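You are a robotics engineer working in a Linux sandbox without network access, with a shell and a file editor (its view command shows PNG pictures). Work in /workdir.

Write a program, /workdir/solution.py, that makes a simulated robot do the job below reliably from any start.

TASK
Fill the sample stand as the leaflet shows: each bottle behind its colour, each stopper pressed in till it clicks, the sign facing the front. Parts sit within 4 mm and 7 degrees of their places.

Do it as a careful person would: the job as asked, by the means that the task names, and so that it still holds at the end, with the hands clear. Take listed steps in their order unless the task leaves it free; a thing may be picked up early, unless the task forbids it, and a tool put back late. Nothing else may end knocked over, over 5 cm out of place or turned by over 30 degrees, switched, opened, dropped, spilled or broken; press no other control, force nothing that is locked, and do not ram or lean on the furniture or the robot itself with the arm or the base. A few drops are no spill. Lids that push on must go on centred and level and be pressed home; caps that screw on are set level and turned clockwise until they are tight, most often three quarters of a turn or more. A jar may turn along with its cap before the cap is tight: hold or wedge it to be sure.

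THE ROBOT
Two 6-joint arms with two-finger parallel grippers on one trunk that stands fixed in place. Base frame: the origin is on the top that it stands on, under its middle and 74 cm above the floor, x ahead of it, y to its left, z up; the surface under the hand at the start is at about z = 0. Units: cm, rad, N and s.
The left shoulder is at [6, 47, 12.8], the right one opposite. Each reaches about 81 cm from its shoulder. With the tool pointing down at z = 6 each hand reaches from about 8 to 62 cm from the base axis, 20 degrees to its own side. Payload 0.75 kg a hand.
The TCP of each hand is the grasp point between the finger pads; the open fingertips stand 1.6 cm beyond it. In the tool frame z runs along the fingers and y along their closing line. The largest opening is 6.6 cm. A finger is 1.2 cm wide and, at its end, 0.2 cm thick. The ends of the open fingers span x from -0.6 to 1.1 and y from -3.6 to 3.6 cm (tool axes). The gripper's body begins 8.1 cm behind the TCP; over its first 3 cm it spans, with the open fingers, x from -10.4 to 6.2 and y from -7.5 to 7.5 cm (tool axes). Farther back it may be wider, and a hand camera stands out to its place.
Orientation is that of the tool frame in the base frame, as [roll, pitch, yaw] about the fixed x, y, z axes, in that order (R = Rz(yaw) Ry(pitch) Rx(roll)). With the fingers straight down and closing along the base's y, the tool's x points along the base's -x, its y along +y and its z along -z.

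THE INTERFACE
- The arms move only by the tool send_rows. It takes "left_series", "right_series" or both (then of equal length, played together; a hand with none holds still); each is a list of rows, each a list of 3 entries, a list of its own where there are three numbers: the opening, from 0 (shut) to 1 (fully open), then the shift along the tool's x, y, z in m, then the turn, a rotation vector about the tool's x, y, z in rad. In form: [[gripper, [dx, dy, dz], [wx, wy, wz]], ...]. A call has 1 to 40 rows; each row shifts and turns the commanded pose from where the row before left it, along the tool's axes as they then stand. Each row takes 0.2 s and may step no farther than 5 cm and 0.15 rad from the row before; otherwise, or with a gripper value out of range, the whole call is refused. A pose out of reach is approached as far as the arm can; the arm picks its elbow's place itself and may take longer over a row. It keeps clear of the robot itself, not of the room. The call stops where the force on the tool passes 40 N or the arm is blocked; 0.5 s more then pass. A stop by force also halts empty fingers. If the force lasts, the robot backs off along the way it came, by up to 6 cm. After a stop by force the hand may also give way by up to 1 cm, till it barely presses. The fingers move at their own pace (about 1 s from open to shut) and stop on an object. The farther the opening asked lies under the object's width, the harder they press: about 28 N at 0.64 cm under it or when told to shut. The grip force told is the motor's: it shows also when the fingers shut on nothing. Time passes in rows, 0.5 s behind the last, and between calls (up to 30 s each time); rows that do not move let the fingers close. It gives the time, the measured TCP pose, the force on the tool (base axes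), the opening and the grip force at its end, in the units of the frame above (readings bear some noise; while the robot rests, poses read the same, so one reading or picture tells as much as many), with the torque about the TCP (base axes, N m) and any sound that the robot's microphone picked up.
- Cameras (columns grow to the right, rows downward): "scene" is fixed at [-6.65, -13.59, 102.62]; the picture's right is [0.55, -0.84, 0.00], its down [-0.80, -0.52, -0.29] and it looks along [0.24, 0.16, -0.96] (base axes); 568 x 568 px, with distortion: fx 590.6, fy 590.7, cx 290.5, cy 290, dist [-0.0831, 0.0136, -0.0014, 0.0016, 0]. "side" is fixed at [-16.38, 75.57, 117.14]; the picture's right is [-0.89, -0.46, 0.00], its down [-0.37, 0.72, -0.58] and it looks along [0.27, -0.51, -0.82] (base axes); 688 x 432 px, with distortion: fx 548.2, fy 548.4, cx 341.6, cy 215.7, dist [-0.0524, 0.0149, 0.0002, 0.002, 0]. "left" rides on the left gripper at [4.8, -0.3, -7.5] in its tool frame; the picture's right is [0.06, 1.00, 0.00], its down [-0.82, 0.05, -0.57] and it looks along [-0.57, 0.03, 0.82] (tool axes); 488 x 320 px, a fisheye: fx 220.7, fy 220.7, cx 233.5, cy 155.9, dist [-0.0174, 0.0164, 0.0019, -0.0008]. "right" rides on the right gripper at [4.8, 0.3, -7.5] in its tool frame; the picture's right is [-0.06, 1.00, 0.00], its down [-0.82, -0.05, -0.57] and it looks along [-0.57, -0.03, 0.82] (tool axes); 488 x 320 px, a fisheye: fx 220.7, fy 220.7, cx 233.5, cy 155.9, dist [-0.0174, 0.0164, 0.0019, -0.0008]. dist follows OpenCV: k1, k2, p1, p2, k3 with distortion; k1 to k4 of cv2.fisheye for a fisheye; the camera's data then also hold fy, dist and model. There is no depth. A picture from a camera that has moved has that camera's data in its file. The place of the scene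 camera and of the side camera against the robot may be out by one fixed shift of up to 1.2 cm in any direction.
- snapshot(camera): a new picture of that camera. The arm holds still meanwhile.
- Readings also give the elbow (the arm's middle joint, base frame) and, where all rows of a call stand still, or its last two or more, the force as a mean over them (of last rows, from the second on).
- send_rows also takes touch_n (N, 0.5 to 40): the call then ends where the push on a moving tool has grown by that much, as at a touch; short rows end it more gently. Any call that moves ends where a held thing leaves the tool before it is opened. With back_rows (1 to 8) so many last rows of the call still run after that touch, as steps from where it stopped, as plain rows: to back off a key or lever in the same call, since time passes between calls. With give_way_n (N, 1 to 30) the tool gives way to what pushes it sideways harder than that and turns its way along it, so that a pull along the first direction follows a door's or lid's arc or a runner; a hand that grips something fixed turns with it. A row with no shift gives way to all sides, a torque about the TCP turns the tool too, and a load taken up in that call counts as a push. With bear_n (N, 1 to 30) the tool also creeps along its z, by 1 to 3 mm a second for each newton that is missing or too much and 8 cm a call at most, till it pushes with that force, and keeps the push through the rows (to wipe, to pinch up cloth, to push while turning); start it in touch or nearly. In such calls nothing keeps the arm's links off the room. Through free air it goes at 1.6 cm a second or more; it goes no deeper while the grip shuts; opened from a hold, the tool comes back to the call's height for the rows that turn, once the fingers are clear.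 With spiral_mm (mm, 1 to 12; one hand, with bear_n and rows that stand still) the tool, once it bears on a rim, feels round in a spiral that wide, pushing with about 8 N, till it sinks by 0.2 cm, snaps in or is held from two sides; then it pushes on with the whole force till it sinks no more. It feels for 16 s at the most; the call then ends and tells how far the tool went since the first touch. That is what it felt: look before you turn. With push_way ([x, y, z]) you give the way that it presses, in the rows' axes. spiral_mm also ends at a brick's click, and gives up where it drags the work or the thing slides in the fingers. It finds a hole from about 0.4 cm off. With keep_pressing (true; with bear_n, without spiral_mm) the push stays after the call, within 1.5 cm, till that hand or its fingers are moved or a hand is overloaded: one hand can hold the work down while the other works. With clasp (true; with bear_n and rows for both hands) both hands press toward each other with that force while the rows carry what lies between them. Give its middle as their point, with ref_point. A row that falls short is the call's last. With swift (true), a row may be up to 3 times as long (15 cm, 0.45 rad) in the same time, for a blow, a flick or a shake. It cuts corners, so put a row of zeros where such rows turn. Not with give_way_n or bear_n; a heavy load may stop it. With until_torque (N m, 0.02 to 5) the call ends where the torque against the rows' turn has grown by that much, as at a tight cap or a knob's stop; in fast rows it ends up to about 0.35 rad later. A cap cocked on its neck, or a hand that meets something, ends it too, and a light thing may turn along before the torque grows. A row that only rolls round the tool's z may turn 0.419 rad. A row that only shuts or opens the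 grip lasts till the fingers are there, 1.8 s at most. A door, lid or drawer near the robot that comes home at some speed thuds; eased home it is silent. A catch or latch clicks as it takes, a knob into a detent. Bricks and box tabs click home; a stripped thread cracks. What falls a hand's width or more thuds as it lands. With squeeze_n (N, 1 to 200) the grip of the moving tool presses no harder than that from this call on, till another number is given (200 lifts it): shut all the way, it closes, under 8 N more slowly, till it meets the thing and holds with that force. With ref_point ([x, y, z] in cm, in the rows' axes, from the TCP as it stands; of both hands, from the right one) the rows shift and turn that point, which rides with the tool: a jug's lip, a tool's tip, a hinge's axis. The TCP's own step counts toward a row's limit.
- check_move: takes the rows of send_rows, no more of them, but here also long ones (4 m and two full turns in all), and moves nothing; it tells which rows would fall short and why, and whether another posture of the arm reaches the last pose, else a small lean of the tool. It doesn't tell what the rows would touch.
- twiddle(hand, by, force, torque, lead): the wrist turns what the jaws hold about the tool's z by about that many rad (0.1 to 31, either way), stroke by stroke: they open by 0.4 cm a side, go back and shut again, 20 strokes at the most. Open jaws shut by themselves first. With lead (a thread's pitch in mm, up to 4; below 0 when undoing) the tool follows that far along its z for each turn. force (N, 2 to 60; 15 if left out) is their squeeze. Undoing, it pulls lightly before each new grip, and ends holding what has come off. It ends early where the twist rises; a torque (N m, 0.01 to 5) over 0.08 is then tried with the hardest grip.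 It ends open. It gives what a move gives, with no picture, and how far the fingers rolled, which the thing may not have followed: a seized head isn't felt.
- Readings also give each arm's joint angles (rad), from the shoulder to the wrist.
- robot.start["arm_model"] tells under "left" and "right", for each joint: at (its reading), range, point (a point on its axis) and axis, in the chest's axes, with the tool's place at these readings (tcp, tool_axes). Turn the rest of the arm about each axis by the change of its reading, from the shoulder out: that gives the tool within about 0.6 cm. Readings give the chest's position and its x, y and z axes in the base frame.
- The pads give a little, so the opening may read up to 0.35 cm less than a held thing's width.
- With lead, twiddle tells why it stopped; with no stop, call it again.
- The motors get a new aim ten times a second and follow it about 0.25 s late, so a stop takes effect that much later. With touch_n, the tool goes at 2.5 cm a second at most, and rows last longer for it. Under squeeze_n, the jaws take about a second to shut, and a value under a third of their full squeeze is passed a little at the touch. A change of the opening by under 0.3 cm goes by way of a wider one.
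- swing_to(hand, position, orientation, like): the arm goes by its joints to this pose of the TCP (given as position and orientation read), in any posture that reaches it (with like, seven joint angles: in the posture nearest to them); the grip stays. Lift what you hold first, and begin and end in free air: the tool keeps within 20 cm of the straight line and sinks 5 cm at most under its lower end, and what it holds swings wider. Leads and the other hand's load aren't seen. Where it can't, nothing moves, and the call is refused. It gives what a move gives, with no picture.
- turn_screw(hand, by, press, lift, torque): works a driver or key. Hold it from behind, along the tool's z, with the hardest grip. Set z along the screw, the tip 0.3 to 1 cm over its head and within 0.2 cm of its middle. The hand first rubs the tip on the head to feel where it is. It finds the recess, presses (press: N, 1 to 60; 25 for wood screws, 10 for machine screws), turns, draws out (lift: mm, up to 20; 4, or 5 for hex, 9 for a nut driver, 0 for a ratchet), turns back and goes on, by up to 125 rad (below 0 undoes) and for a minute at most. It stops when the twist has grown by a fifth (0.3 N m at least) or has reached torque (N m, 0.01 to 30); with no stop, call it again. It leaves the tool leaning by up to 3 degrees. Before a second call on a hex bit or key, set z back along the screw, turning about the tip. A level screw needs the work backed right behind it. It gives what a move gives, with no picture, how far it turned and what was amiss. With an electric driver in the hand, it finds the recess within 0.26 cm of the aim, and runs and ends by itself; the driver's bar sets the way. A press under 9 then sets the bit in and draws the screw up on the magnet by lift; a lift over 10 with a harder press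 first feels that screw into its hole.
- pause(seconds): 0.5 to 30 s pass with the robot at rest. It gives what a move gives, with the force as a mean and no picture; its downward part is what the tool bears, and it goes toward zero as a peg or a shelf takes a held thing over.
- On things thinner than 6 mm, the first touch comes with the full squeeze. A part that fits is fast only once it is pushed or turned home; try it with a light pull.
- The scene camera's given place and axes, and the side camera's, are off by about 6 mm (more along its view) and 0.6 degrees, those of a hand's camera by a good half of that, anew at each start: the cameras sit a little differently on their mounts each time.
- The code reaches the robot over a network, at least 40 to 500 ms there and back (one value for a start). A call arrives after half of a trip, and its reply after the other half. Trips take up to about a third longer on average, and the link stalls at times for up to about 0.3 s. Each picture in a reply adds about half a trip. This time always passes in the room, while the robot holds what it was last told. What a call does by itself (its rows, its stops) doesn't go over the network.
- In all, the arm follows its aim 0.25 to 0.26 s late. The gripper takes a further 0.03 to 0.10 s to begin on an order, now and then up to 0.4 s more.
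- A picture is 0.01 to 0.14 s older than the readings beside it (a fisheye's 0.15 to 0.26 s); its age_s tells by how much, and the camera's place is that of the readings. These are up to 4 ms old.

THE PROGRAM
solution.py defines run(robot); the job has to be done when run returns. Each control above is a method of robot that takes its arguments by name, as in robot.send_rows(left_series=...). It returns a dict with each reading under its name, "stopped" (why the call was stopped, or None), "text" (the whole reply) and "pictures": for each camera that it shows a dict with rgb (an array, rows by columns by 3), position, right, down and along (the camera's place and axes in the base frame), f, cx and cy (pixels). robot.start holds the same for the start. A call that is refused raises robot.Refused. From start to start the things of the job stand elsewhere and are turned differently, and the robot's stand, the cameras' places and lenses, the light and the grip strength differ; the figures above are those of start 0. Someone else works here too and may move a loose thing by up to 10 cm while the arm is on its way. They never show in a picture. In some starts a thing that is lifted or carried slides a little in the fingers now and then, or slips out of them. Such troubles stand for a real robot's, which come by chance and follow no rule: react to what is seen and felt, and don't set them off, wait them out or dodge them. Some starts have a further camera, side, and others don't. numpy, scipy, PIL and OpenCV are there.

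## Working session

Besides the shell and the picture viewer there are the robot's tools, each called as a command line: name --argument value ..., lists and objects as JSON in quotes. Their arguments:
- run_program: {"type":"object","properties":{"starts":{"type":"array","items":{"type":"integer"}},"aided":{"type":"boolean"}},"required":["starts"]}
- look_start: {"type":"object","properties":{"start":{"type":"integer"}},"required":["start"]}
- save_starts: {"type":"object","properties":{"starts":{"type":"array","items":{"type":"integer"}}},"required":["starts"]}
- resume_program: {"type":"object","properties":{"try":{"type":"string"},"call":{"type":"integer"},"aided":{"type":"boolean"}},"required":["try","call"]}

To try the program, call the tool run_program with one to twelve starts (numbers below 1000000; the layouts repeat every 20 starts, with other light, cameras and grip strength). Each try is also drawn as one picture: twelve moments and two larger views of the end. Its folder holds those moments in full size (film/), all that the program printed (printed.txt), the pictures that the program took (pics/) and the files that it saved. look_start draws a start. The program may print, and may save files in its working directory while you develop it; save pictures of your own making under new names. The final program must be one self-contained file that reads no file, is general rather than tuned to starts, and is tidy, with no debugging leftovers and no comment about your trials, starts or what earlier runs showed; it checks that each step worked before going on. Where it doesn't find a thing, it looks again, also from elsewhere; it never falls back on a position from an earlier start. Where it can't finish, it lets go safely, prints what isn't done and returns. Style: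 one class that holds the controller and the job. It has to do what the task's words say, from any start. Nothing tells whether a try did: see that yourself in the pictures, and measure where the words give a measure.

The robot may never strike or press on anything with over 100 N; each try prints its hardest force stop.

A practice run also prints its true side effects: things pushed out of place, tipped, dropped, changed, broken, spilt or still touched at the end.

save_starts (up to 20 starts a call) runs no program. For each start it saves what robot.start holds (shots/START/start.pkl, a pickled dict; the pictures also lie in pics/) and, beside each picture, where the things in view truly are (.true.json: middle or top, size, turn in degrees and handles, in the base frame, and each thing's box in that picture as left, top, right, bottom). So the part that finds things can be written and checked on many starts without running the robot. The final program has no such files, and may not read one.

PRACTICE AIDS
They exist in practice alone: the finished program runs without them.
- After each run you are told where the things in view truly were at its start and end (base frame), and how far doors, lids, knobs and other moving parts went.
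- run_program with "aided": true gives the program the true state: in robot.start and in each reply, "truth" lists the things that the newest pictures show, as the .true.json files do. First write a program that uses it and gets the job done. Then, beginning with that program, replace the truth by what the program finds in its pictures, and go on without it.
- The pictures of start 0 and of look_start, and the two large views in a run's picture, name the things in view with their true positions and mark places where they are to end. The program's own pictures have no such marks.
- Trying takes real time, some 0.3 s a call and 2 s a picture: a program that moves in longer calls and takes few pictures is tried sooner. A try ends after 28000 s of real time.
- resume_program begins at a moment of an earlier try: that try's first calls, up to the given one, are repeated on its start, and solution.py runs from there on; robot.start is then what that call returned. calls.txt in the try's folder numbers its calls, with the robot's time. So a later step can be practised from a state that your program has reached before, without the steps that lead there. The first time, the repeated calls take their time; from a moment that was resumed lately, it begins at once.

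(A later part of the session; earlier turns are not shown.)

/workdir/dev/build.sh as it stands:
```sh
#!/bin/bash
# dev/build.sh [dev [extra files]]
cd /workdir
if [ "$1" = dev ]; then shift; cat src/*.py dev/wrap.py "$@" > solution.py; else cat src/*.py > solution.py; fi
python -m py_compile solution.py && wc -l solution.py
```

```bash
cd /workdir && cat dev/wrap.py dev/drop.py dev/off.py dev/q2.py dev/rp.py dev/ed.py dev/sum.py
```

```text
# ---------------- dev wrapper
import pickle, traceback, time, copy
NM={'root bottle':'red','ginger bottle':'yellow','turmeric bottle':'orange','galangal bottle':'green','cinnamon bottle':'brown','clove bottle':'black',
 'sample stand':'stand','market sign':'sign','stand leaflet':'leaflet'}
MID={'bottle':4.1,'stopper':1.3,'sign':7.25,'stand':2.0,'leaflet':13.3}
def fmt(x): return str(np.round(x,2).tolist()).replace(', ',' ') if isinstance(x,(np.ndarray,float,np.floating,list)) else str(x)
class Recorder:
    def __init__(s,robot):
        s._r=robot; s.start=robot.start; s.Refused=robot.Refused; s.log=[('start',{},robot.start)]; s.out=open('out.txt','w'); s.truth=robot.start.get('truth',[]); s.states={}; s.pic=0
    def __getattr__(s,name):
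        def call(**k):
            r=getattr(s._r,name)(**k); s.log.append((name,k,r))
            if name=='snapshot': s.truth=r.get('truth',[]); s.pic=len(s.log)-1
            else:
                ex=[l for l in r['text'].split('\n') if not l.startswith(('left_','right_','chest','t:','left joints','right joints'))]
                if ex: print(f'     [{len(s.log)-1}]',' | '.join(l.split('; the commanded')[0].replace('the force on the tool changed by as much as was asked','touch') for l in ex)[:330],file=s.out)
            return r
        return call
    def say(s,*a): print(f'[{len(s.log)-1}]',*[fmt(x) for x in a],file=s.out,flush=True)
    def close(s):
        s.out.close(); pickle.dump((s.log,s.states),open('log.pkl','wb'))
_fit=fit_edges; LAST={}
def fit_edges(*a):
    r=_fit(*a)
    if len(a[4])>2: LAST.setdefault('f',[]).append(r[:2])
    return r
class Dev(SampleStandJob):
    troubles=0
    def say(s,*a): s.robot.say(*a)
    def note(s,t): s.troubles+=1; s.say('TROUBLE',t)
    def mid(s,n): return apply(s.where(n),MID[KIND[n]]*Z)
    def true(s,n):
        if n not in s.local or KIND[n] not in MID: return None
        L=[t for t in s.robot.truth if NM.get(t['name'])==n or (KIND[n]=='stopper' and 'cork' in t['name'])]
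        return min(L,key=lambda t:norm(t['centre']-s.mid(n))) if L else None
    def err(s,n):
        t=s.true(n)
        if t is None: return ''
        o=' err '+fmt(s.mid(n)-t['centre'])+f' tilt {np.degrees(tilt_of(s.where(n))):.1f}/{t["tilt"]}'
        if KIND[n] not in ROUND: o+=f' dyaw {np.degrees(wrap(yaw_of(s.where(n))-np.radians(t["yaw"]))):.1f}'
        return o
    def look(s,c):
        v=super().look(c); s.keep(); return v
    def keep(s):
        s.robot.states[s.robot.pic]=copy.deepcopy({k:(v.astype(np.float32) if k=='spread' else v) for k,v in s.__dict__.items() if k!='robot'})
    def observe(s,v,n,g,ls):
        LAST['f']=[]; before=s.mid(n); sp=np.trace(s.spread[INDEX[n],INDEX[n]]); s.loose=False
        r=super().observe(v,n,g,ls)
        s.say('   ',v['camera'][0],n,'ok' if r else 'FAIL',' '.join(f'{a}/{b:.2f}' for a,b in LAST['f']),f'd={norm(s.mid(n)-before):.2f}','MOVED' if s.loose else '',s.err(n)); return r
    def loosen(s,n,sp): s.loose=True; super().loosen(n,sp)
    def observe_fingers(s,v):
        LAST['f']=[]; r=super().observe_fingers(v); s.say('    fingers',r,' '.join(f'{a}/{b:.2f}' for a,b in LAST['f'])); return r
    def search(s,v,n,c,reach,att,*b):
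        r=super().search(v,n,c,reach,att,*b)
        if np.min(reach)>3 and (n not in BOTTLES or np.min(reach)<20): s.say('      search',n,f'{r[0]:.2f}',None if r[1] is None else np.r_[r[1][:2,3],np.degrees(yaw_of(r[1]))])
        return r
    def lower(s,h,z,*f):
        n=s.load(h)
        if n and SEATS[n][0] in s.local and norm(s.seat(n)[:2,3]-s.where(n)[:2,3])<2:
            b=SEATS[n][0]; t,tb=s.true(n),s.true(b)
            if t and tb:
                R=s.where('stand')[:3,:3]; e=(s.mid(n)-t['centre'])-(s.mid(b)-tb['centre'])
                s.say('  OVER',n,'est miss',(s.where(n)[:3,3]-s.seat(n)[:3,3])@R,'rel err',e@R)
        r=super().lower(h,z,*f); s.say('  lowered',h,f'{r:.2f}','F',s.reply[h+'_wrist_force']); return r
    def settle(s,h,g,tip,tol):
        n=len(s.robot.log); super().settle(h,g,tip,tol); s.say('  settled in',len(s.robot.log)-n,apply(s.where(h),tip)-apply(g,tip))
def _logged(name):
    def f(s,*a):
        s.say(name.upper(),*[(x if isinstance(x,str) else np.r_[x[:3,3],yaw_of(x),tilt_of(-x)]) for x in a if isinstance(x,str) or getattr(x,'shape',0)==(4,4) and name!='release'],f't={s.reply["t"]}')
        return getattr(SampleStandJob,name)(s,*a)
    return f
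for _n in ('find','fetch','grasp','deliver','insert','set_down','hand_over','release','recover','send_observer'): setattr(Dev,_n,_logged(_n))
def run(robot):
    r=Recorder(robot); j=Dev(r); t0=time.time()
    try: exp(j) if 'exp' in globals() else j.run()
    except Exception: r.say(traceback.format_exc()); print(traceback.format_exc()[-400:])
    print('troubles',j.troubles,'pics',len(r.states),'calls',len(r.log),'real',int(time.time()-t0),'cpu',int(time.process_time()))
    r.close()


# ---------------- forced drops (practice only)
DROP_P={'bottle':0.3,'stopper':0.4,'sign':0.0}
_reach=SampleStandJob.reach_any
def _reach_any(s,hand,goals):
    if not hasattr(s,'rng'): s.rng=np.random.default_rng(int(abs(s.robot.start['left_position'][0])*1000)); s.dropped=[]
    n=s.load(hand)
    if n and n not in s.dropped:
        s.dropped.append(n)
        if s.rng.random()<DROP_P[KIND[n]]: s.robot.drop=(s.rng.uniform(0.1,0.9),s.width(hand),n)
    return _reach(s,hand,goals)
Dev.reach_any=_reach_any
Recorder.drop=None
def _send_rows(s,**k):
    call=Recorder.__getattr__(s,'send_rows')
    if not s.drop: return call(**k)
    (u,w,n),s.drop=s.drop,None; key=next(iter(k)); rows=k[key]; i=int(u*len(rows))
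    r=call(**{key:rows[:i]+[[(w+1.5)/6.6]+x[1:] for x in rows[i:i+3]]+[[(w+1.5)/6.6,[0,0,0],[0,0,0]],[0,[0,0,0],[0,0,0]]]})
    s.say('FORCED DROP',n,'at',r[key.split('_')[0]+'_position'])
    return dict(r,stopped='the held thing left the tool')
Recorder.send_rows=_send_rows
def _find(s,*names):
    s.say('FIND',*names); SampleStandJob.find(s,*names)
Dev.find=_find
_look=Dev.look
def _look2(s,c):
    v=_look(s,c)
    if c=='scene':
        for t in s.robot.truth:
            z=t['centre'][2]
            if 'cork' in t['name'] and not(abs(z-2)<.1 and t['tilt']<5 or abs(z-9.8)<.2 and t['tilt']<5) or 'bottle' in t['name'] and t['tilt']>8: s.say('   LOOSE',t['name'],t['centre'],t['tilt'])
    return v
Dev.look=_look2
# offline harness: a job object fed from stored pictures
import pickle,json,time,sys,glob,numpy as np
sys.path.insert(0,'/workdir/dev')
for f in sorted(glob.glob('/workdir/src/*.py')): pass
SRC=''.join(open(f).read() for f in sorted(glob.glob('/workdir/src/*.py')))
exec(compile(SRC,'SRC','exec'))
np.set_printoptions(precision=2,suppress=True,linewidth=170)
NM={'root bottle':'red','ginger bottle':'yellow','turmeric bottle':'orange','galangal bottle':'green','cinnamon bottle':'brown','clove bottle':'black',
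 'sample stand':'stand','market sign':'sign','stand leaflet':'leaflet'}
def alltruth(s):
    T={};C={}
    for f in glob.glob(f'/workdir/shots/{s%20}/pics/*.true.json'):
        for t in json.load(open(f))['things']:
            if 'cork' in t['name']: C[tuple(t['centre'])]=t
            else: T[NM[t['name']]]=t
    return T,sorted(C)
class Fake:
    class Refused(Exception): pass
    def __init__(s,start,pics=None): s.start=start; s.pics=pics or start['pictures']
    def snapshot(s,camera): return {'pictures':{camera:s.pics[camera]}}
def fromshot(s): return SampleStandJob(Fake(pickle.load(open(f'/workdir/shots/{s}/start.pkl','rb'))))
exec(open('/workdir/dev/off.py').read())
import builtins
cam=sys.argv[1]
F=fit_edges; last={}
def fit_edges(*a):
    r=F(*a)
    if len(a[4])>2: last['f']=r
    return r
S=SampleStandJob.search
def search(self,view,name,*a):
    r=S(self,view,name,*a); last[name]=r; return r
SampleStandJob.search=search
O=SampleStandJob.observe
def observe(self,view,name,g,ls):
    r=O(self,view,name,g,ls); last[name+'e']=last['f'][:2]; return r
SampleStandJob.observe=observe
for s in map(int,sys.argv[2].split(',')) if len(sys.argv)>2 else range(20):
    j=fromshot(s); T,C=alltruth(s); last.clear()
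    if cam not in j.reply['pictures']: continue
    v=j.look(cam); o=f'{s:2d}'; t0=time.time()
    for g in (['stand'],['leaflet'],['tray'],['sign'],BOTTLES): j.discover(v,g)
    for n in ('stand','leaflet','tray','sign')+BOTTLES:
        r,p=last[n]; p=j.where(n) if n in j.local else p
        if n=='tray':
            if len(C)==6: c=np.mean(C,0); y=-90
            else: o+=f' tray? {r:.2f}'; continue
        elif n not in T: o+=f' {n}? {r:.2f}'; continue
        else: c=T[n]['centre']; y=T[n]['yaw']
        e=norm(p[:2,3]-c[:2]) if p is not None else 99
        dy=np.degrees(wrap(2*(yaw_of(p)-np.radians(y)))/2 if n in('tray','sign') else wrap(yaw_of(p)-np.radians(y))) if p is not None and n not in BOTTLES else 0
        bad=e>3.5 or abs(dy)>5; got=n in j.local
        E=last.get(n+'e'); 
        o+=f' {n[:2]}{r*100:.0f}'+(f'/{E[0]},{E[1]*100:.0f}' if E else '')+({(0,1):'',(1,1):f'[WRONG {e:.0f},{dy:.0f}]',(0,0):'[miss]',(1,0):'-'}[int(bad),int(got)])
    print(o,f'{time.time()-t0:.0f}s',flush=True)
# replay: rp.py RUN  n:name[,name] ...   draws edge fits into v/a.png
exec(open('/workdir/dev/off.py').read())
from mont import mont
_L={}
def load(run):
    if run not in _L: _L.clear(); _L[run]=pickle.load(open(glob.glob(f'/workdir/runs/{run}*/log.pkl')[0],'rb'))
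    return _L[run]
def restore(run,n):
    import copy
    log,states=load(run); j=SampleStandJob(Fake(log[0][2],log[n][2]['pictures']))
    j.__dict__.update(copy.deepcopy(states[n])); j.spread=j.spread.astype(float)
    v=j.look(log[n][1]['camera']); v['truth']=log[n][2].get('truth',[]); return j,v
def draw(j,v,names,sc=3,crop=None):
    im=cv2.resize(np.clip(v['image']*1.15,0,255).astype(np.uint8)[...,::-1],None,fx=sc,fy=sc,interpolation=cv2.INTER_CUBIC); P=[]
    for n in names:
        v['guess']=j.where(n); seen=inv(v['pose'])@v['guess']; m=j.outline(v,n)(inv(seen)[:3,3])
        if not len(m): continue
        vis,found,tg,nr=seek_edges(v,seen,m,2); p=project(v,apply(seen,m[:,:3])); good=found&(abs(np.sum((p-tg)*nr,1))<1); P.append(p[vis])
        for a,b,c in zip(p,vis,good):
            if b: cv2.circle(im,tuple(np.int32((a+.5)*sc)),1,(0,255,0) if c else (0,0,255),-1)
    if crop and P:
        c=np.int32(P[-1].mean(0)*sc); h=crop*sc; x=max(c[0]-h,0); y=max(c[1]-h,0); im=im[y:y+2*h,x:x+2*h]
    return im
if __name__=='__main__':
    ims=[];lab=[]; sc=int(sys.argv[2]); crop=int(sys.argv[3]) or None
    for a in sys.argv[4:]:
        run=sys.argv[1]
        if '/' in a: run,a=a.split('/')
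        n,names=a.split(':'); names=[x.replace('c','stopper ') if x[0]=='c' else x for x in names.split(',') if x]
        j,v=restore(run,int(n))
        for x in names:
            if x in j.local: print(n,x,j.track(v,x,0 if j.parent[x] else 2))
        ims.append(draw(j,v,[x for x in names if x in j.local],sc,crop)); lab.append(a)
    mont(ims,'/workdir/v/a.png',max(1,1500//ims[0].shape[1]),1.0,lab)
import glob
def sub(old,new,count=1):
    hits=[f for f in glob.glob('/workdir/src/*.py') if old in open(f).read()]
    assert len(hits)==1,(hits,old[:60])
    s=open(hits[0]).read(); assert count==0 or s.count(old)==count,(s.count(old),old[:60])
    open(hits[0],'w').write(s.replace(old,new))
def method(name,new):
    """replace a whole method/function"""
    import re
    for f in glob.glob('/workdir/src/*.py'):
        s=open(f).read(); m=re.search(r'^( *)(@staticmethod\n *)?def '+name+r'\(',s,re.M)
        if m:
            ind=len(m[1]); e=re.search(r'\n\n+(?= {0,%d}\S)|\n*\Z'%ind,s[m.end():]); 
            open(f,'w').write(s[:m.start()]+new.strip('\n')+s[m.end()+e.start():]); return
    raise KeyError(name)
# sum.py RUN: troubles and notable lines
import glob,sys,re
for f in sorted(glob.glob(f'/workdir/runs/{sys.argv[1]}*/out.txt')):
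    L=open(f).read().split('\n'); print('==',f.split('/')[-2],'spirals',sum('since the first' in l for l in L),'set_down',sum('SET_DOWN' in l for l in L),'hand_over',sum('HAND_OVER' in l for l in L))
    for l in L:
        if re.search('TROUBLE|MOVED|left the|thud|slip|Traceback|out of reach|blocked|passe',l): print('  ',l[:170])
```

```bash
cd /workdir && dev/build.sh dev && (nohup python dev/q2.py scene $(seq -s, 1000 1117) > /tmp/q2_scene.txt 2>&1 &) ; sleep 100; cat /tmp/q2_scene.txt
```

```text
1735 solution.py
1000 st81/370,91 le52 tr88 si45/71,80 re7- ye74/60,68 or64/96,79 gr32/95,82 br40/103,87 bl60/42,91 12s
1001 st87/386,95 le58[WRONG 6,3] tr89 si15- re15- ye63/52,55 or56/90,76 gr42/93,76 br64/88,74 bl67/96,79 10s
1002 st90/351,90 le67 tr77 si21/52,57 re10- ye11- or53/95,82 gr36/106,89 br16- bl63/103,84 10s
1003 st58/293,96 le76 tr82 si18/29,30[miss] re5- ye54/71,58 or45/96,81 gr48/95,78 br37/101,83[WRONG 19,0] bl55/21,29- 10s
1004 st54/239,98 le73 tr78 si45/83,88 re44/95,78 ye20- or45/66,82 gr48/100,82 br21- bl52/16,20- 11s
1005 st58/310,99 le75 tr85 si41/24,26[miss] re10- ye37/73,88 or50/69,91 gr57/66,73 br44/108,89[WRONG 34,0] bl45/24,29- 9s
1006 st47/192,95 le78 tr78 si47/70,56 re20[miss] ye35/93,78 or30/87,84 gr19[miss] br38/45,40[miss] bl55/42,49- 9s
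1007 st89/390,96 le69 tr88 si4- re36/43,98 ye23- or76/109,92 gr55/106,90 br74/103,87 bl75/105,86 8s
1008 st66/372,95 le53[WRONG 18,-101] tr58 si67/165,74 re75/87,70 ye86/88,72 or28/28,32- gr75/90,80 br22- bl43/20,28- 12s
1009 st85/345,89 le50[WRONG 3,15] tr85 si5- re46/94,79 ye17- or15- gr29/79,68 br18- bl58/38,35[miss] 7s
```

run_program --starts '[77,1082,1047,1094,1029,1034,1106,1112,1110,1050,1099,1070]' --aided true

```text
start 77: the program ran to its end; ended at 804 s after 375 calls; force stops 0; side effects: none; picture: runs/027_start77/film.png
truly, at the start (base frame, cm): sample stand middle [35.6, 4.4, 2.0], turned -111.0 degrees; root bottle middle [50.3, 49.7, 4.1], turned -14.0 degrees; ginger bottle middle [19.7, 42.0, 4.1], turned -32.0 degrees; turmeric bottle middle [33.5, 25.5, 4.1], turned 8.0 degrees; galangal bottle middle [35.4, 32.0, 4.1], turned 4.0 degrees; cinnamon bottle middle [19.0, 27.0, 4.1], turned 153.0 degrees; clove bottle middle [41.9, 36.5, 4.1], turned 108.0 degrees; market sign middle [47.0, -27.0, 7.7], turned -90.0 degrees; cork stopper middle [30.2, -21.5, 2.0], turned -90.0 degrees; cork stopper middle [35.8, -21.5, 2.0], turned -90.0 degrees; cork stopper middle [30.2, -27.0, 2.0], turned -90.0 degrees; cork stopper middle [35.8, -27.0, 2.0], turned -90.0 degrees; cork stopper middle [30.2, -32.5, 2.0], turned -90.0 degrees; cork stopper middle [35.8, -32.5, 2.0], turned -90.0 degrees; stand leaflet middle [62.9, 20.6, 13.3], turned -102.0 degrees
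truly, at the end (base frame, cm): sample stand middle [35.3, 4.7, 2.0], turned -111.0 degrees; root bottle middle [39.4, 17.1, 5.5], turned -51.0 degrees; ginger bottle middle [37.5, 12.1, 5.5], turned -158.0 degrees; turmeric bottle middle [35.6, 7.5, 5.5], turned -13.0 degrees; galangal bottle middle [33.9, 2.5, 5.5], turned -77.0 degrees; cinnamon bottle middle [32.1, -2.4, 5.5], turned 103.0 degrees; clove bottle middle [30.3, -7.2, 5.5], turned 71.0 degrees; market sign middle [38.6, 3.4, 9.3], turned -110.0 degrees; cork stopper middle [30.3, -7.2, 9.8], turned -80.0 degrees; cork stopper middle [32.1, -2.4, 9.8], turned -96.0 degrees; cork stopper middle [33.9, 2.5, 9.8], turned -51.0 degrees; cork stopper middle [35.6, 7.5, 9.8], turned -35.0 degrees; cork stopper middle [37.5, 12.1, 9.8], turned -110.0 degrees; cork stopper middle [39.4, 17.1, 9.8], turned -110.0 degrees
the stand is filled
troubles 0 pics 90 calls 376 real 1178 cpu 61

start 1082: the program ran to its end; ended at 850 s after 406 calls; force stops 0; side effects: none; picture: runs/027_start1082/film.png
truly, at the start (base frame, cm): sample stand middle [28.9, 1.0, 2.0], turned -5.0 degrees; root bottle middle [27.6, 46.4, 4.1], turned 3.0 degrees; ginger bottle middle [28.9, 39.0, 4.1], turned 9.0 degrees; turmeric bottle middle [29.0, 12.4, 4.1], turned 34.0 degrees; galangal bottle middle [21.3, 25.2, 4.1], turned -13.0 degrees; cinnamon bottle middle [41.3, 16.6, 4.1], turned -168.0 degrees; clove bottle middle [48.0, 34.2, 4.1], turned -9.0 degrees; market sign middle [47.0, -32.0, 7.7], turned -90.0 degrees; cork stopper middle [30.2, -26.5, 2.0], turned -90.0 degrees; cork stopper middle [35.8, -26.5, 2.0], turned -90.0 degrees; cork stopper middle [30.2, -32.0, 2.0], turned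 -90.0 degrees; cork stopper middle [35.8, -32.0, 2.0], turned -90.0 degrees; cork stopper middle [30.2, -37.5, 2.0], turned -90.0 degrees; cork stopper middle [35.8, -37.5, 2.0], turned -90.0 degrees; stand leaflet middle [64.3, -2.9, 13.3], turned -86.0 degrees
truly, at the end (base frame, cm): sample stand middle [29.0, 1.0, 2.0], turned -5.0 degrees; root bottle middle [16.0, 1.3, 5.5], turned -30.0 degrees; ginger bottle middle [21.2, 1.0, 5.5], turned 14.0 degrees; turmeric bottle middle [26.3, 0.5, 5.5], turned 75.0 degrees; galangal bottle middle [31.5, 0.1, 5.5], turned 32.0 degrees; cinnamon bottle middle [36.8, -0.2, 5.5], turned -128.0 degrees; clove bottle middle [41.8, -0.8, 5.5], turned -12.0 degrees; market sign middle [29.1, 4.5, 9.3], turned -5.0 degrees; cork stopper middle [41.8, -0.8, 9.8], turned -79.0 degrees; cork stopper middle [36.8, -0.3, 9.8], turned -79.0 degrees; cork stopper middle [31.5, 0.1, 9.8], turned -93.0 degrees; cork stopper middle [26.3, 0.5, 9.8], turned -125.0 degrees; cork stopper middle [21.2, 1.0, 9.8], turned -79.0 degrees; cork stopper middle [16.0, 1.3, 9.8], turned -140.0 degrees
the stand is filled
troubles 0 pics 101 calls 407 real 1307 cpu 80

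start 1047: the program ran to its end; ended at 838 s after 391 calls; force stops 0; side effects: none; picture: runs/027_start1047/film.png
truly, at the start (base frame, cm): sample stand middle [27.3, 13.9, 2.0], turned -86.0 degrees; root bottle middle [41.3, 53.4, 4.1], turned 3.0 degrees; ginger bottle middle [15.8, 58.1, 4.1], turned -10.0 degrees; turmeric bottle middle [34.3, 38.7, 4.1], turned 0.0 degrees; galangal bottle middle [20.1, 35.3, 4.1], turned -19.0 degrees; cinnamon bottle middle [23.0, 44.0, 4.1], turned 2.0 degrees; clove bottle middle [30.8, 45.1, 4.1], turned -157.0 degrees; market sign middle [42.0, -17.0, 7.7], turned -90.0 degrees; cork stopper middle [25.2, -11.5, 2.0], turned -90.0 degrees; cork stopper middle [30.8, -11.5, 2.0], turned -90.0 degrees; cork stopper middle [25.2, -17.0, 2.0], turned -90.0 degrees; cork stopper middle [30.8, -17.0, 2.0], turned -90.0 degrees; cork stopper middle [25.2, -22.5, 2.0], turned -90.0 degrees; cork stopper middle [30.8, -22.5, 2.0], turned -90.0 degrees; stand leaflet middle [53.9, 24.4, 13.3], turned -100.0 degrees
truly, at the end (base frame, cm): sample stand middle [27.3, 13.9, 2.0], turned -86.0 degrees; root bottle middle [25.7, 26.9, 5.5], turned -52.0 degrees; ginger bottle middle [26.1, 21.7, 5.5], turned -128.0 degrees; turmeric bottle middle [26.4, 16.5, 5.5], turned -56.0 degrees; galangal bottle middle [26.9, 11.3, 5.5], turned -45.0 degrees; cinnamon bottle middle [27.3, 6.1, 5.5], turned -54.0 degrees; clove bottle middle [27.7, 1.0, 5.5], turned 117.0 degrees; market sign middle [30.9, 14.1, 9.3], turned -86.0 degrees; cork stopper middle [27.7, 1.0, 9.8], turned -86.0 degrees; cork stopper middle [27.3, 6.1, 9.8], turned -70.0 degrees; cork stopper middle [26.9, 11.3, 9.8], turned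 -54.0 degrees; cork stopper middle [26.4, 16.5, 9.8], turned -40.0 degrees; cork stopper middle [26.1, 21.7, 9.8], turned -11.0 degrees; cork stopper middle [25.7, 26.9, 9.8], turned -26.0 degrees
the stand is filled
troubles 0 pics 97 calls 392 real 1256 cpu 83

start 1094: the program ran to its end; ended at 808 s after 379 calls; force stops 0; side effects: none; picture: runs/027_start1094/film.png
truly, at the start (base frame, cm): sample stand middle [35.1, 9.6, 2.0], turned -105.0 degrees; root bottle middle [38.5, 56.1, 4.1], turned -3.0 degrees; ginger bottle middle [27.6, 51.5, 4.1], turned 22.0 degrees; turmeric bottle middle [37.9, 35.3, 4.1], turned -36.0 degrees; galangal bottle middle [35.1, 47.0, 4.1], turned -29.0 degrees; cinnamon bottle middle [25.4, 32.2, 4.1], turned -68.0 degrees; clove bottle middle [46.6, 46.0, 4.1], turned 90.0 degrees; market sign middle [47.0, -22.0, 7.7], turned -90.0 degrees; cork stopper middle [30.2, -16.5, 2.0], turned -90.0 degrees; cork stopper middle [35.8, -16.5, 2.0], turned -90.0 degrees; cork stopper middle [30.2, -22.0, 2.0], turned -90.0 degrees; cork stopper middle [35.8, -22.0, 2.0], turned -90.0 degrees; cork stopper middle [30.2, -27.5, 2.0], turned -90.0 degrees; cork stopper middle [35.8, -27.5, 2.0], turned -90.0 degrees; stand leaflet middle [61.2, 21.8, 13.3], turned -86.0 degrees
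truly, at the end (base frame, cm): sample stand middle [35.1, 9.6, 2.0], turned -105.0 degrees; root bottle middle [37.7, 22.4, 5.5], turned -63.0 degrees; ginger bottle middle [36.5, 17.3, 5.5], turned -82.0 degrees; turmeric bottle middle [35.1, 12.2, 5.5], turned -111.0 degrees; galangal bottle middle [33.9, 7.2, 5.5], turned -118.0 degrees; cinnamon bottle middle [32.6, 2.2, 5.5], turned -128.0 degrees; clove bottle middle [31.2, -2.9, 5.5], turned -14.0 degrees; market sign middle [38.6, 8.8, 9.3], turned -105.0 degrees; cork stopper middle [31.2, -2.9, 9.8], turned -74.0 degrees; cork stopper middle [32.6, 2.2, 9.8], turned -74.0 degrees; cork stopper middle [33.9, 7.2, 9.8], turned -105.0 degrees; cork stopper middle [35.1, 12.2, 9.8], turned -135.0 degrees; cork stopper middle [36.5, 17.3, 9.8], turned -90.0 degrees; cork stopper middle [37.7, 22.4, 9.8], turned -134.0 degrees
the stand is filled
troubles 0 pics 90 calls 380 real 1165 cpu 61

start 1029: the program ran to its end; ended at 858 s after 365 calls; force stops 0; side effects: none; picture: runs/027_start1029/film.png
truly, at the start (base frame, cm): sample stand middle [30.7, -11.7, 2.0], turned 144.0 degrees; root bottle middle [43.2, 27.8, 4.1], turned -21.0 degrees; ginger bottle middle [20.1, 37.3, 4.1], turned 37.0 degrees; turmeric bottle middle [33.5, 19.7, 4.1], turned -39.0 degrees; galangal bottle middle [15.7, 26.5, 4.1], turned 80.0 degrees; cinnamon bottle middle [37.3, 6.0, 4.1], turned -157.0 degrees; clove bottle middle [35.0, 32.8, 4.1], turned 4.0 degrees; market sign middle [42.0, -37.0, 7.7], turned -90.0 degrees; cork stopper middle [25.2, -31.5, 2.0], turned -90.0 degrees; cork stopper middle [30.8, -31.5, 2.0], turned -90.0 degrees; cork stopper middle [25.2, -37.0, 2.0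], turned -90.0 degrees; cork stopper middle [30.8, -37.0, 2.0], turned -90.0 degrees; cork stopper middle [25.2, -42.5, 2.0], turned -90.0 degrees; cork stopper middle [30.8, -42.5, 2.0], turned -90.0 degrees; stand leaflet middle [59.4, -2.5, 13.3], turned -90.0 degrees
truly, at the end (base frame, cm): sample stand middle [30.7, -11.6, 2.0], turned 144.0 degrees; root bottle middle [41.7, -18.7, 5.5], turned 124.0 degrees; ginger bottle middle [37.4, -15.7, 5.5], turned 180.0 degrees; turmeric bottle middle [33.1, -12.6, 5.5], turned -90.0 degrees; galangal bottle middle [28.9, -9.5, 5.5], turned 87.0 degrees; cinnamon bottle middle [24.8, -6.5, 5.5], turned -167.0 degrees; clove bottle middle [20.5, -3.6, 5.5], turned -31.0 degrees; market sign middle [28.6, -14.6, 9.3], turned 145.0 degrees; cork stopper middle [20.5, -3.6, 9.8], turned -21.0 degrees; cork stopper middle [24.8, -6.5, 9.8], turned -51.0 degrees; cork stopper middle [28.9, -9.5, 9.8], turned -4.0 degrees; cork stopper middle [33.1, -12.6, 9.8], turned -65.0 degrees; cork stopper middle [37.4, -15.7, 9.8], turned -110.0 degrees; cork stopper middle [41.7, -18.7, 9.8], turned -125.0 degrees
the stand is filled
troubles 0 pics 92 calls 366 real 1251 cpu 62

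start 1034: the program ran to its end; ended at 983 s after 424 calls; force stops 0; side effects: none; picture: runs/027_start1034/film.png
truly, at the start (base frame, cm): sample stand middle [35.1, 9.6, 2.0], turned -105.0 degrees; root bottle middle [38.5, 56.1, 4.1], turned -3.0 degrees; ginger bottle middle [27.6, 51.5, 4.1], turned 22.0 degrees; turmeric bottle middle [37.9, 35.3, 4.1], turned -36.0 degrees; galangal bottle middle [35.1, 47.0, 4.1], turned -29.0 degrees; cinnamon bottle middle [25.4, 32.2, 4.1], turned -68.0 degrees; clove bottle middle [46.6, 46.0, 4.1], turned 90.0 degrees; market sign middle [47.0, -22.0, 7.7], turned -90.0 degrees; cork stopper middle [30.2, -16.5, 2.0], turned -90.0 degrees; cork stopper middle [35.8, -16.5, 2.0], turned -90.0 degrees; cork stopper middle [30.2, -22.0, 2.0], turned -90.0 degrees; cork stopper middle [35.8, -22.0, 2.0], turned -90.0 degrees; cork stopper middle [30.2, -27.5, 2.0], turned -90.0 degrees; cork stopper middle [35.8, -27.5, 2.0], turned -90.0 degrees; stand leaflet middle [61.2, 21.8, 13.3], turned -86.0 degrees
truly, at the end (base frame, cm): sample stand middle [34.7, 9.9, 2.0], turned -105.0 degrees; root bottle middle [37.5, 22.6, 5.5], turned -64.0 degrees; ginger bottle middle [36.1, 17.6, 5.5], turned -83.0 degrees; turmeric bottle middle [34.8, 12.7, 5.5], turned -111.0 degrees; galangal bottle middle [33.5, 7.6, 5.5], turned -115.0 degrees; cinnamon bottle middle [32.1, 2.5, 5.5], turned -128.0 degrees; clove bottle middle [30.8, -2.4, 5.5], turned -14.0 degrees; market sign middle [38.2, 9.0, 9.3], turned -105.0 degrees; cork stopper middle [30.8, -2.4, 9.8], turned -75.0 degrees; cork stopper middle [32.1, 2.5, 9.8], turned -75.0 degrees; cork stopper middle [33.5, 7.6, 9.8],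 turned -106.0 degrees; cork stopper middle [34.8, 12.7, 9.8], turned -135.0 degrees; cork stopper middle [36.1, 17.6, 9.8], turned -90.0 degrees; cork stopper middle [37.5, 22.6, 9.8], turned -162.0 degrees
the stand is filled
troubles 2 pics 105 calls 425 real 1351 cpu 73

start 1106: the program ran to its end; ended at 1039 s after 493 calls; force stops 0; side effects: none; picture: runs/027_start1106/film.png
truly, at the start (base frame, cm): sample stand middle [33.4, 2.4, 2.0], turned 48.0 degrees; root bottle middle [49.1, 42.9, 4.1], turned 80.0 degrees; ginger bottle middle [21.5, 41.5, 4.1], turned 3.0 degrees; turmeric bottle middle [40.5, 28.1, 4.1], turned 40.0 degrees; galangal bottle middle [24.5, 32.3, 4.1], turned -108.0 degrees; cinnamon bottle middle [33.9, 26.8, 4.1], turned -46.0 degrees; clove bottle middle [38.0, 35.7, 4.1], turned 175.0 degrees; market sign middle [47.0, -32.0, 7.7], turned -90.0 degrees; cork stopper middle [30.2, -26.5, 2.0], turned -90.0 degrees; cork stopper middle [35.8, -26.5, 2.0], turned -90.0 degrees; cork stopper middle [30.2, -32.0, 2.0], turned -90.0 degrees; cork stopper middle [35.8, -32.0, 2.0], turned -90.0 degrees; cork stopper middle [30.2, -37.5, 2.0], turned -90.0 degrees; cork stopper middle [35.8, -37.5, 2.0], turned -90.0 degrees; stand leaflet middle [64.1, 1.8, 13.3], turned -86.0 degrees
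truly, at the end (base frame, cm): sample stand middle [33.4, 2.3, 2.0], turned 48.0 degrees; root bottle middle [25.2, -7.7, 5.5], turned 7.0 degrees; ginger bottle middle [28.7, -3.8, 5.5], turned -31.0 degrees; turmeric bottle middle [32.1, 0.1, 5.5], turned -109.0 degrees; galangal bottle middle [35.6, 3.8, 5.5], turned 178.0 degrees; cinnamon bottle middle [39.1, 7.6, 5.5], turned -118.0 degrees; clove bottle middle [42.7, 11.5, 5.5], turned 88.0 degrees; market sign middle [30.8, 4.8, 9.3], turned 47.0 degrees; cork stopper middle [42.7, 11.5, 9.8], turned -29.0 degrees; cork stopper middle [39.1, 7.6, 9.8], turned -107.0 degrees; cork stopper middle [35.6, 3.8, 9.8], turned -42.0 degrees; cork stopper middle [32.1, 0.1, 9.8], turned -88.0 degrees; cork stopper middle [28.7, -3.8, 9.8], turned -42.0 degrees; cork stopper middle [25.2, -7.7, 9.8], turned -102.0 degrees
the stand is filled
troubles 2 pics 127 calls 494 real 1448 cpu 82

start 1112: the program ran to its end; ended at 863 s after 383 calls; force stops 0; side effects: none; picture: runs/027_start1112/film.png
truly, at the start (base frame, cm): sample stand middle [35.4, 7.8, 2.0], turned 24.0 degrees; root bottle middle [52.8, 46.5, 4.1], turned 4.0 degrees; ginger bottle middle [18.6, 37.4, 4.1], turned -62.0 degrees; turmeric bottle middle [44.5, 27.7, 4.1], turned 12.0 degrees; galangal bottle middle [30.2, 39.8, 4.1], turned -23.0 degrees; cinnamon bottle middle [22.6, 28.6, 4.1], turned 2.0 degrees; clove bottle middle [33.5, 31.7, 4.1], turned 4.0 degrees; market sign middle [47.0, -27.0, 7.7], turned -90.0 degrees; cork stopper middle [30.2, -21.5, 2.0], turned -90.0 degrees; cork stopper middle [35.8, -21.5, 2.0], turned -90.0 degrees; cork stopper middle [30.2, -27.0, 2.0], turned -90.0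 degrees; cork stopper middle [35.8, -27.0, 2.0], turned -90.0 degrees; cork stopper middle [30.2, -32.5, 2.0], turned -90.0 degrees; cork stopper middle [35.8, -32.5, 2.0], turned -90.0 degrees; stand leaflet middle [66.6, 2.8, 13.3], turned -88.0 degrees
truly, at the end (base frame, cm): sample stand middle [35.4, 7.8, 2.0], turned 24.0 degrees; root bottle middle [23.9, 2.0, 5.5], turned -58.0 degrees; ginger bottle middle [28.5, 4.1, 5.5], turned -24.0 degrees; turmeric bottle middle [33.4, 6.1, 5.5], turned 50.0 degrees; galangal bottle middle [38.1, 8.3, 5.5], turned 1.0 degrees; cinnamon bottle middle [42.8, 10.3, 5.5], turned 56.0 degrees; clove bottle middle [47.6, 12.5, 5.5], turned 42.0 degrees; market sign middle [33.9, 11.0, 9.3], turned 24.0 degrees; cork stopper middle [47.6, 12.5, 9.8], turned -81.0 degrees; cork stopper middle [42.8, 10.3, 9.8], turned 13.0 degrees; cork stopper middle [38.1, 8.3, 9.8], turned -128.0 degrees; cork stopper middle [33.4, 6.1, 9.8], turned -132.0 degrees; cork stopper middle [28.5, 4.1, 9.8], turned -97.0 degrees; cork stopper middle [23.9, 2.0, 9.8], turned -83.0 degrees
the stand is filled
troubles 0 pics 94 calls 384 real 1270 cpu 84

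start 1110: the program ran to its end; ended at 887 s after 394 calls; force stops 0; side effects: none; picture: runs/027_start1110/film.png
truly, at the start (base frame, cm): sample stand middle [31.9, 17.4, 2.0], turned 19.0 degrees; root bottle middle [48.7, 56.2, 4.1], turned -47.0 degrees; ginger bottle middle [22.6, 52.0, 4.1], turned -1.0 degrees; turmeric bottle middle [26.0, 32.3, 4.1], turned -24.0 degrees; galangal bottle middle [42.4, 34.4, 4.1], turned -15.0 degrees; cinnamon bottle middle [35.1, 41.0, 4.1], turned -32.0 degrees; clove bottle middle [40.1, 50.8, 4.1], turned 27.0 degrees; market sign middle [47.0, -17.0, 7.7], turned -90.0 degrees; cork stopper middle [30.2, -11.5, 2.0], turned -90.0 degrees; cork stopper middle [35.8, -11.5, 2.0], turned -90.0 degrees; cork stopper middle [30.2, -17.0, 2.0], turned -90.0 degrees; cork stopper middle [35.8, -17.0, 2.0], turned -90.0 degrees; cork stopper middle [30.2, -22.5, 2.0], turned -90.0 degrees; cork stopper middle [35.8, -22.5, 2.0], turned -90.0 degrees; stand leaflet middle [64.5, 19.9, 13.3], turned -92.0 degrees
truly, at the end (base frame, cm): sample stand middle [31.9, 17.4, 2.0], turned 19.0 degrees; root bottle middle [19.8, 12.7, 5.5], turned -127.0 degrees; ginger bottle middle [24.8, 14.3, 5.5], turned -24.0 degrees; turmeric bottle middle [29.6, 16.1, 5.5], turned 10.0 degrees; galangal bottle middle [34.6, 17.6, 5.5], turned -11.0 degrees; cinnamon bottle middle [39.5, 19.2, 5.5], turned -14.0 degrees; clove bottle middle [44.5, 20.9, 5.5], turned 35.0 degrees; market sign middle [30.8, 20.8, 9.3], turned 19.0 degrees; cork stopper middle [44.5, 20.9, 9.8], turned -27.0 degrees; cork stopper middle [39.5, 19.2, 9.8], turned -27.0 degrees; cork stopper middle [34.6, 17.6, 9.8], turned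 3.0 degrees; cork stopper middle [29.6, 16.1, 9.8], turned -12.0 degrees; cork stopper middle [24.8, 14.3, 9.8], turned 3.0 degrees; cork stopper middle [19.8, 12.7, 9.8], turned -24.0 degrees
the stand is filled
troubles 1 pics 95 calls 395 real 1299 cpu 85

start 1050: the program ran to its end; ended at 910 s after 394 calls; force stops 0; side effects: none; picture: runs/027_start1050/film.png
truly, at the start (base frame, cm): sample stand middle [31.9, 17.4, 2.0], turned 19.0 degrees; root bottle middle [48.7, 56.2, 4.1], turned -47.0 degrees; ginger bottle middle [22.6, 52.0, 4.1], turned -1.0 degrees; turmeric bottle middle [26.0, 32.3, 4.1], turned -24.0 degrees; galangal bottle middle [42.4, 34.4, 4.1], turned -15.0 degrees; cinnamon bottle middle [35.1, 41.0, 4.1], turned -32.0 degrees; clove bottle middle [40.1, 50.8, 4.1], turned 27.0 degrees; market sign middle [47.0, -17.0, 7.7], turned -90.0 degrees; cork stopper middle [30.2, -11.5, 2.0], turned -90.0 degrees; cork stopper middle [35.8, -11.5, 2.0], turned -90.0 degrees; cork stopper middle [30.2, -17.0, 2.0], turned -90.0 degrees; cork stopper middle [35.8, -17.0, 2.0], turned -90.0 degrees; cork stopper middle [30.2, -22.5, 2.0], turned -90.0 degrees; cork stopper middle [35.8, -22.5, 2.0], turned -90.0 degrees; stand leaflet middle [64.5, 19.9, 13.3], turned -92.0 degrees
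truly, at the end (base frame, cm): sample stand middle [31.9, 17.4, 2.0], turned 19.0 degrees; root bottle middle [19.8, 12.8, 5.5], turned -133.0 degrees; ginger bottle middle [24.7, 14.3, 5.5], turned -13.0 degrees; turmeric bottle middle [29.6, 16.1, 5.5], turned -2.0 degrees; galangal bottle middle [34.5, 17.6, 5.5], turned -11.0 degrees; cinnamon bottle middle [39.5, 19.4, 5.5], turned -13.0 degrees; clove bottle middle [44.5, 21.0, 5.5], turned 31.0 degrees; market sign middle [30.8, 20.8, 9.3], turned 19.0 degrees; cork stopper middle [44.5, 21.0, 9.8], turned -25.0 degrees; cork stopper middle [39.5, 19.4, 9.8], turned -26.0 degrees; cork stopper middle [34.5, 17.6, 9.8], turned -60.0 degrees; cork stopper middle [29.6, 16.1, 9.8], turned -102.0 degrees; cork stopper middle [24.7, 14.3, 9.8], turned -42.0 degrees; cork stopper middle [19.8, 12.8, 9.8], turned -23.0 degrees
the stand is filled
troubles 1 pics 98 calls 395 real 1333 cpu 85

start 1099: the program ran to its end; ended at 706 s after 351 calls; force stops 0; side effects: none; picture: runs/027_start1099/film.png
truly, at the start (base frame, cm): sample stand middle [24.6, -3.3, 2.0], turned -99.0 degrees; root bottle middle [30.5, 38.9, 4.1], turned -86.0 degrees; ginger bottle middle [11.3, 29.7, 4.1], turned -14.0 degrees; turmeric bottle middle [29.2, 22.2, 4.1], turned 21.0 degrees; galangal bottle middle [22.3, 34.6, 4.1], turned 102.0 degrees; cinnamon bottle middle [22.4, 24.0, 4.1], turned 134.0 degrees; clove bottle middle [36.7, 30.9, 4.1], turned -22.0 degrees; market sign middle [37.0, -32.0, 7.7], turned -90.0 degrees; cork stopper middle [20.2, -26.5, 2.0], turned -90.0 degrees; cork stopper middle [25.8, -26.5, 2.0], turned -90.0 degrees; cork stopper middle [20.2, -32.0, 2.0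], turned -90.0 degrees; cork stopper middle [25.8, -32.0, 2.0], turned -90.0 degrees; cork stopper middle [20.2, -37.5, 2.0], turned -90.0 degrees; cork stopper middle [25.8, -37.5, 2.0], turned -90.0 degrees; stand leaflet middle [47.8, 5.1, 13.3], turned -92.0 degrees
truly, at the end (base frame, cm): sample stand middle [24.6, -3.3, 2.0], turned -99.0 degrees; root bottle middle [25.9, 9.6, 5.5], turned -124.0 degrees; ginger bottle middle [25.1, 4.5, 5.5], turned -23.0 degrees; turmeric bottle middle [24.5, -0.6, 5.5], turned -19.0 degrees; galangal bottle middle [23.7, -5.8, 5.5], turned 49.0 degrees; cinnamon bottle middle [22.9, -11.0, 5.5], turned 95.0 degrees; clove bottle middle [22.1, -16.0, 5.5], turned -180.0 degrees; market sign middle [28.2, -3.8, 9.3], turned -99.0 degrees; cork stopper middle [22.1, -16.0, 9.8], turned -83.0 degrees; cork stopper middle [22.9, -11.0, 9.8], turned -99.0 degrees; cork stopper middle [23.7, -5.8, 9.8], turned -68.0 degrees; cork stopper middle [24.5, -0.6, 9.8], turned -84.0 degrees; cork stopper middle [25.1, 4.5, 9.8], turned 158.0 degrees; cork stopper middle [25.9, 9.6, 9.8], turned -37.0 degrees
the stand is filled
troubles 0 pics 88 calls 352 real 1057 cpu 62

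start 1070: the program ran to its end; ended at 1042 s after 400 calls; force stops 0; side effects: none; picture: runs/027_start1070/film.png
truly, at the start (base frame, cm): sample stand middle [31.9, 17.4, 2.0], turned 19.0 degrees; root bottle middle [48.7, 56.2, 4.1], turned -47.0 degrees; ginger bottle middle [22.6, 52.0, 4.1], turned -1.0 degrees; turmeric bottle middle [26.0, 32.3, 4.1], turned -24.0 degrees; galangal bottle middle [42.4, 34.4, 4.1], turned -15.0 degrees; cinnamon bottle middle [35.1, 41.0, 4.1], turned -32.0 degrees; clove bottle middle [40.1, 50.8, 4.1], turned 27.0 degrees; market sign middle [47.0, -17.0, 7.7], turned -90.0 degrees; cork stopper middle [30.2, -11.5, 2.0], turned -90.0 degrees; cork stopper middle [35.8, -11.5, 2.0], turned -90.0 degrees; cork stopper middle [30.2, -17.0, 2.0], turned -90.0 degrees; cork stopper middle [35.8, -17.0, 2.0], turned -90.0 degrees; cork stopper middle [30.2, -22.5, 2.0], turned -90.0 degrees; cork stopper middle [35.8, -22.5, 2.0], turned -90.0 degrees; stand leaflet middle [64.5, 19.9, 13.3], turned -92.0 degrees
truly, at the end (base frame, cm): sample stand middle [31.9, 17.4, 2.0], turned 19.0 degrees; root bottle middle [19.8, 12.6, 5.5], turned -132.0 degrees; ginger bottle middle [24.7, 14.3, 5.5], turned -13.0 degrees; turmeric bottle middle [29.5, 16.0, 5.5], turned 10.0 degrees; galangal bottle middle [34.7, 17.7, 5.5], turned 4.0 degrees; cinnamon bottle middle [39.5, 19.3, 5.5], turned -13.0 degrees; clove bottle middle [44.5, 20.9, 5.5], turned 31.0 degrees; market sign middle [30.7, 20.8, 9.3], turned 19.0 degrees; cork stopper middle [44.5, 20.9, 9.8], turned -26.0 degrees; cork stopper middle [39.5, 19.3, 9.8], turned -27.0 degrees; cork stopper middle [34.7, 17.7, 9.8], turned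 -57.0 degrees; cork stopper middle [29.5, 16.0, 9.8], turned -103.0 degrees; cork stopper middle [24.7, 14.3, 9.8], turned -42.0 degrees; cork stopper middle [19.8, 12.6, 9.8], turned -24.0 degrees
the stand is filled
troubles 0 pics 97 calls 401 real 1375 cpu 76
```

```bash
cd /workdir; python dev/sum.py 027; grep -c . /tmp/q2_scene.txt; grep -E 'WRONG' /tmp/q2_scene.txt | grep -E '(re|ye|or|gr|br|bl|st|si)[0-9/,]+\[WRONG' | cut -c1-200
```

```text
== 027_start1029 spirals 2 set_down 2 hand_over 0
   [178]     l brown ok 17/0.39 47/0.84 47/0.85 26/0.60 47/0.85 25/0.57 19/0.42 43/0.43 14/0.29 36/0.39 d=1.07 MOVED  err [-0.59 -0.57 -0.09] tilt 1.5/2
== 027_start1034 spirals 2 set_down 3 hand_over 0
   [33] TROUBLE the bottle taken for red is brown
   [210] TROUBLE stopper 1 is not under the fingers
   [215]     l stopper 1 ok 12/0.30 39/0.97 d=7.25 MOVED  err [-1.12 -0.13 -0.01] tilt 0.1/0
== 027_start1047 spirals 0 set_down 2 hand_over 0
   [178]     r sign ok 13/0.21 51/0.72 d=2.46 MOVED  err [-2.47 -1.16 -0.01] tilt 0.1/0 dyaw 177.4
== 027_start1050 spirals 0 set_down 3 hand_over 2
   [358] TROUBLE the left hand finds no free way
== 027_start1070 spirals 0 set_down 3 hand_over 1
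== 027_start1082 spirals 2 set_down 0 hand_over 1
== 027_start1094 spirals 1 set_down 3 hand_over 0
== 027_start1099 spirals 0 set_down 1 hand_over 0
== 027_start1106 spirals 3 set_down 1 hand_over 0
        [58] stopped in row 8 (left hand): the held thing left the tool
   [58] TROUBLE yellow has slipped out of the fingers
        [72] left hand out of reach, approached as far as the arm can: row 13 (row 13: the arm would meet the robot's body; short by 0.3 cm and 0.0 rad)
   [72] TROUBLE the left arm was stopped: out of reach
   [475]     l sign ok 89/0.81 68/0.58 24/0.33 70/0.59 90/0.81 71/0.60 21/0.22 22/0.21 10/0.11 10/0.10 d=0.54 MOVED  err [-0.65 0.34 -0.33] tilt 0.6/0 dyaw 1.0
   [481]     l sign ok 82/0.73 68/0.72 27/0.38 29/0.26 62/0.51 76/0.69 18/0.20 19/0.18 11/0.12 11/0.11 d=0.38 MOVED  err [-0.3 0.7 -0.03] tilt 2.9/3 dyaw -0.0
== 027_start1110 spirals 0 set_down 3 hand_over 2
   [357] TROUBLE the left hand finds no free way
== 027_start1112 spirals 0 set_down 2 hand_over 1
== 027_start77 spirals 2 set_down 3 hand_over 0
118
1003 st58/293,96 le76 tr82 si18/29,30[miss] re5- ye54/71,58 or45/96,81 gr48/95,78 br37/101,83[WRONG 19,0] bl55/21,29- 10s
1005 st58/310,99 le75 tr85 si41/24,26[miss] re10- ye37/73,88 or50/69,91 gr57/66,73 br44/108,89[WRONG 34,0] bl45/24,29- 9s
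1014 st64/230,90 le77 tr82 si55/83,88 re5- ye16- or40/72,86 gr10- br41/94,77[WRONG 27,0] bl55/22,40- 8s
1024 st67/300,93 le75 tr74 si43/49,52[miss] re9- ye22- or37/97,84 gr26/63,85 br38/101,85[WRONG 27,0] bl55/17,22- 7s
1031 st60/268,94 le77 tr86 si38/50,53[miss] re5- ye63/80,64 or49/95,86 gr52/104,85 br36/94,77[WRONG 19,0] bl50/8,26- 15s
1034 st65/314,93 le67 tr63 si21/29,31[miss] re22- ye47/84,76 or16- gr30/33,41- br38/115,94[WRONG 26,0] bl53/31,41- 10s
1041 st83/263,81 le53[WRONG 14,-69] tr58 si1- re7- ye50/56,69 or13- gr15- br41/86,72[WRONG 19,0] bl54/14,15- 10s
1043 st63/263,94 le74 tr81 si18/37,39[miss] re16- ye52/77,63 or33/96,81 gr36/102,86 br35/107,88[WRONG 22,0] bl62/16,18- 8s
1045 st63/370,97 le75 tr67 si55/71,76 re5- ye44/81,68 or17- gr7- br34/102,86[WRONG 32,0] bl62/22,35- 7s
1046 st71/319,95 le57[WRONG 3,-12] tr68 si80/153,69 re55/51,80 ye66/49,77 or68/60,90 gr4- br31/51,80[WRONG 20,0] bl43/11,55- 11s
1049 st63/284,94 le77 tr66 si29/47,52[miss] re6- ye36/75,63 or21[miss] gr8- br43/95,81[WRONG 22,0] bl58/26,28- 7s
1051 st52/273,98 le78 tr72 si57/51,54[miss] re11- ye46/78,66 or28/93,80 gr25/103,87 br35/80,69[WRONG 20,0] bl55/13,23- 7s
1054 st63/235,92 le78 tr74 si42/38,40[miss] re11- ye54/88,72 or28/60,80 gr46/107,90 br42/104,85[WRONG 27,0] bl56/30,43- 7s
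1060 st89/374,92 le59 tr91 si38/63,59[WRONG 4,0] re59/48,96 ye53/47,64 or64/105,86 gr25/87,75 br45/99,85 bl66/88,72 9s
1062 st73/376,93 le78 tr54 si32/73,95 re9- ye40/27,47[miss] or14- gr9- br45/85,71[WRONG 33,0] bl63/10,18- 6s
1065 st56/371,95 le73 tr51 si23/51,54[miss] re12- ye52/89,73 or31/32,37- gr11- br36/97,80[WRONG 35,0] bl43/22,27- 8s
1066 st52/301,98 le81 tr84 si25/52,55 re13- ye49/75,61 or27/93,78 gr32/91,80 br28/103,87[WRONG 23,0] bl63/22,24- 7s
1069 st73/324,89 le76 tr82 si66/53,56 re2- ye12- or15- gr7- br36/91,76[WRONG 24,0] bl55/25,30- 7s
1071 st49/237,98 le77 tr80 si46/71,76 re10- ye44/77,79 or31/96,85 gr25/103,89 br33/90,78[WRONG 19,0] bl56/18,38- 7s
1072 st78/366,95 le71 tr44[miss] si49/55,59 re7- ye16- or27/98,89 gr26/102,86 br36/103,87[WRONG 33,0] bl55/22,33- 7s
1077 st70/338,94 le82 tr85 si22/34,36[miss] re10- ye12- or20[miss] gr12- br41/108,89[WRONG 38,0] bl50/26,38- 11s
1083 st72/239,90 le76 tr87 si69/50,53[miss] re8- ye59/93,78 or46/91,78 gr47/106,89 br40/102,84[WRONG 21,0] bl58/20,24- 13s
1091 st74/367,94 le78 tr71 si61/74,79 re11- ye16- or15- gr27/43,80 br38/75,63[WRONG 20,0] bl51/30,28- 12s
1096 st55/367,94 le38- tr52 si67/136,61 re16[miss] ye31/42,81[WRONG 15,0] or66/42,81 gr49/47,70 br27/59,88 bl35/17,25- 25s
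1097 st63/318,94 le80 tr78 si20/32,34[miss] re11- ye14- or12- gr14- br37/99,82[WRONG 38,0] bl62/20,33- 10s
1103 st72/279,96 le80 tr78 si57/53,56 re3- ye46/79,66 or34/93,78 gr31/98,82 br37/94,79[WRONG 20,0] bl54/7,44- 20s
1104 st50/277,96 le76 tr83 si30/51,54[miss] re11- ye22[miss] or39/96,81 gr12- br36/99,81[WRONG 26,0] bl52/16,43- 20s
1111 st60/321,92 le75 tr77 si61/82,87 re15- ye6- or39/46,75 gr5- br40/85,71[WRONG 18,0] bl53/22,31- 12s
```

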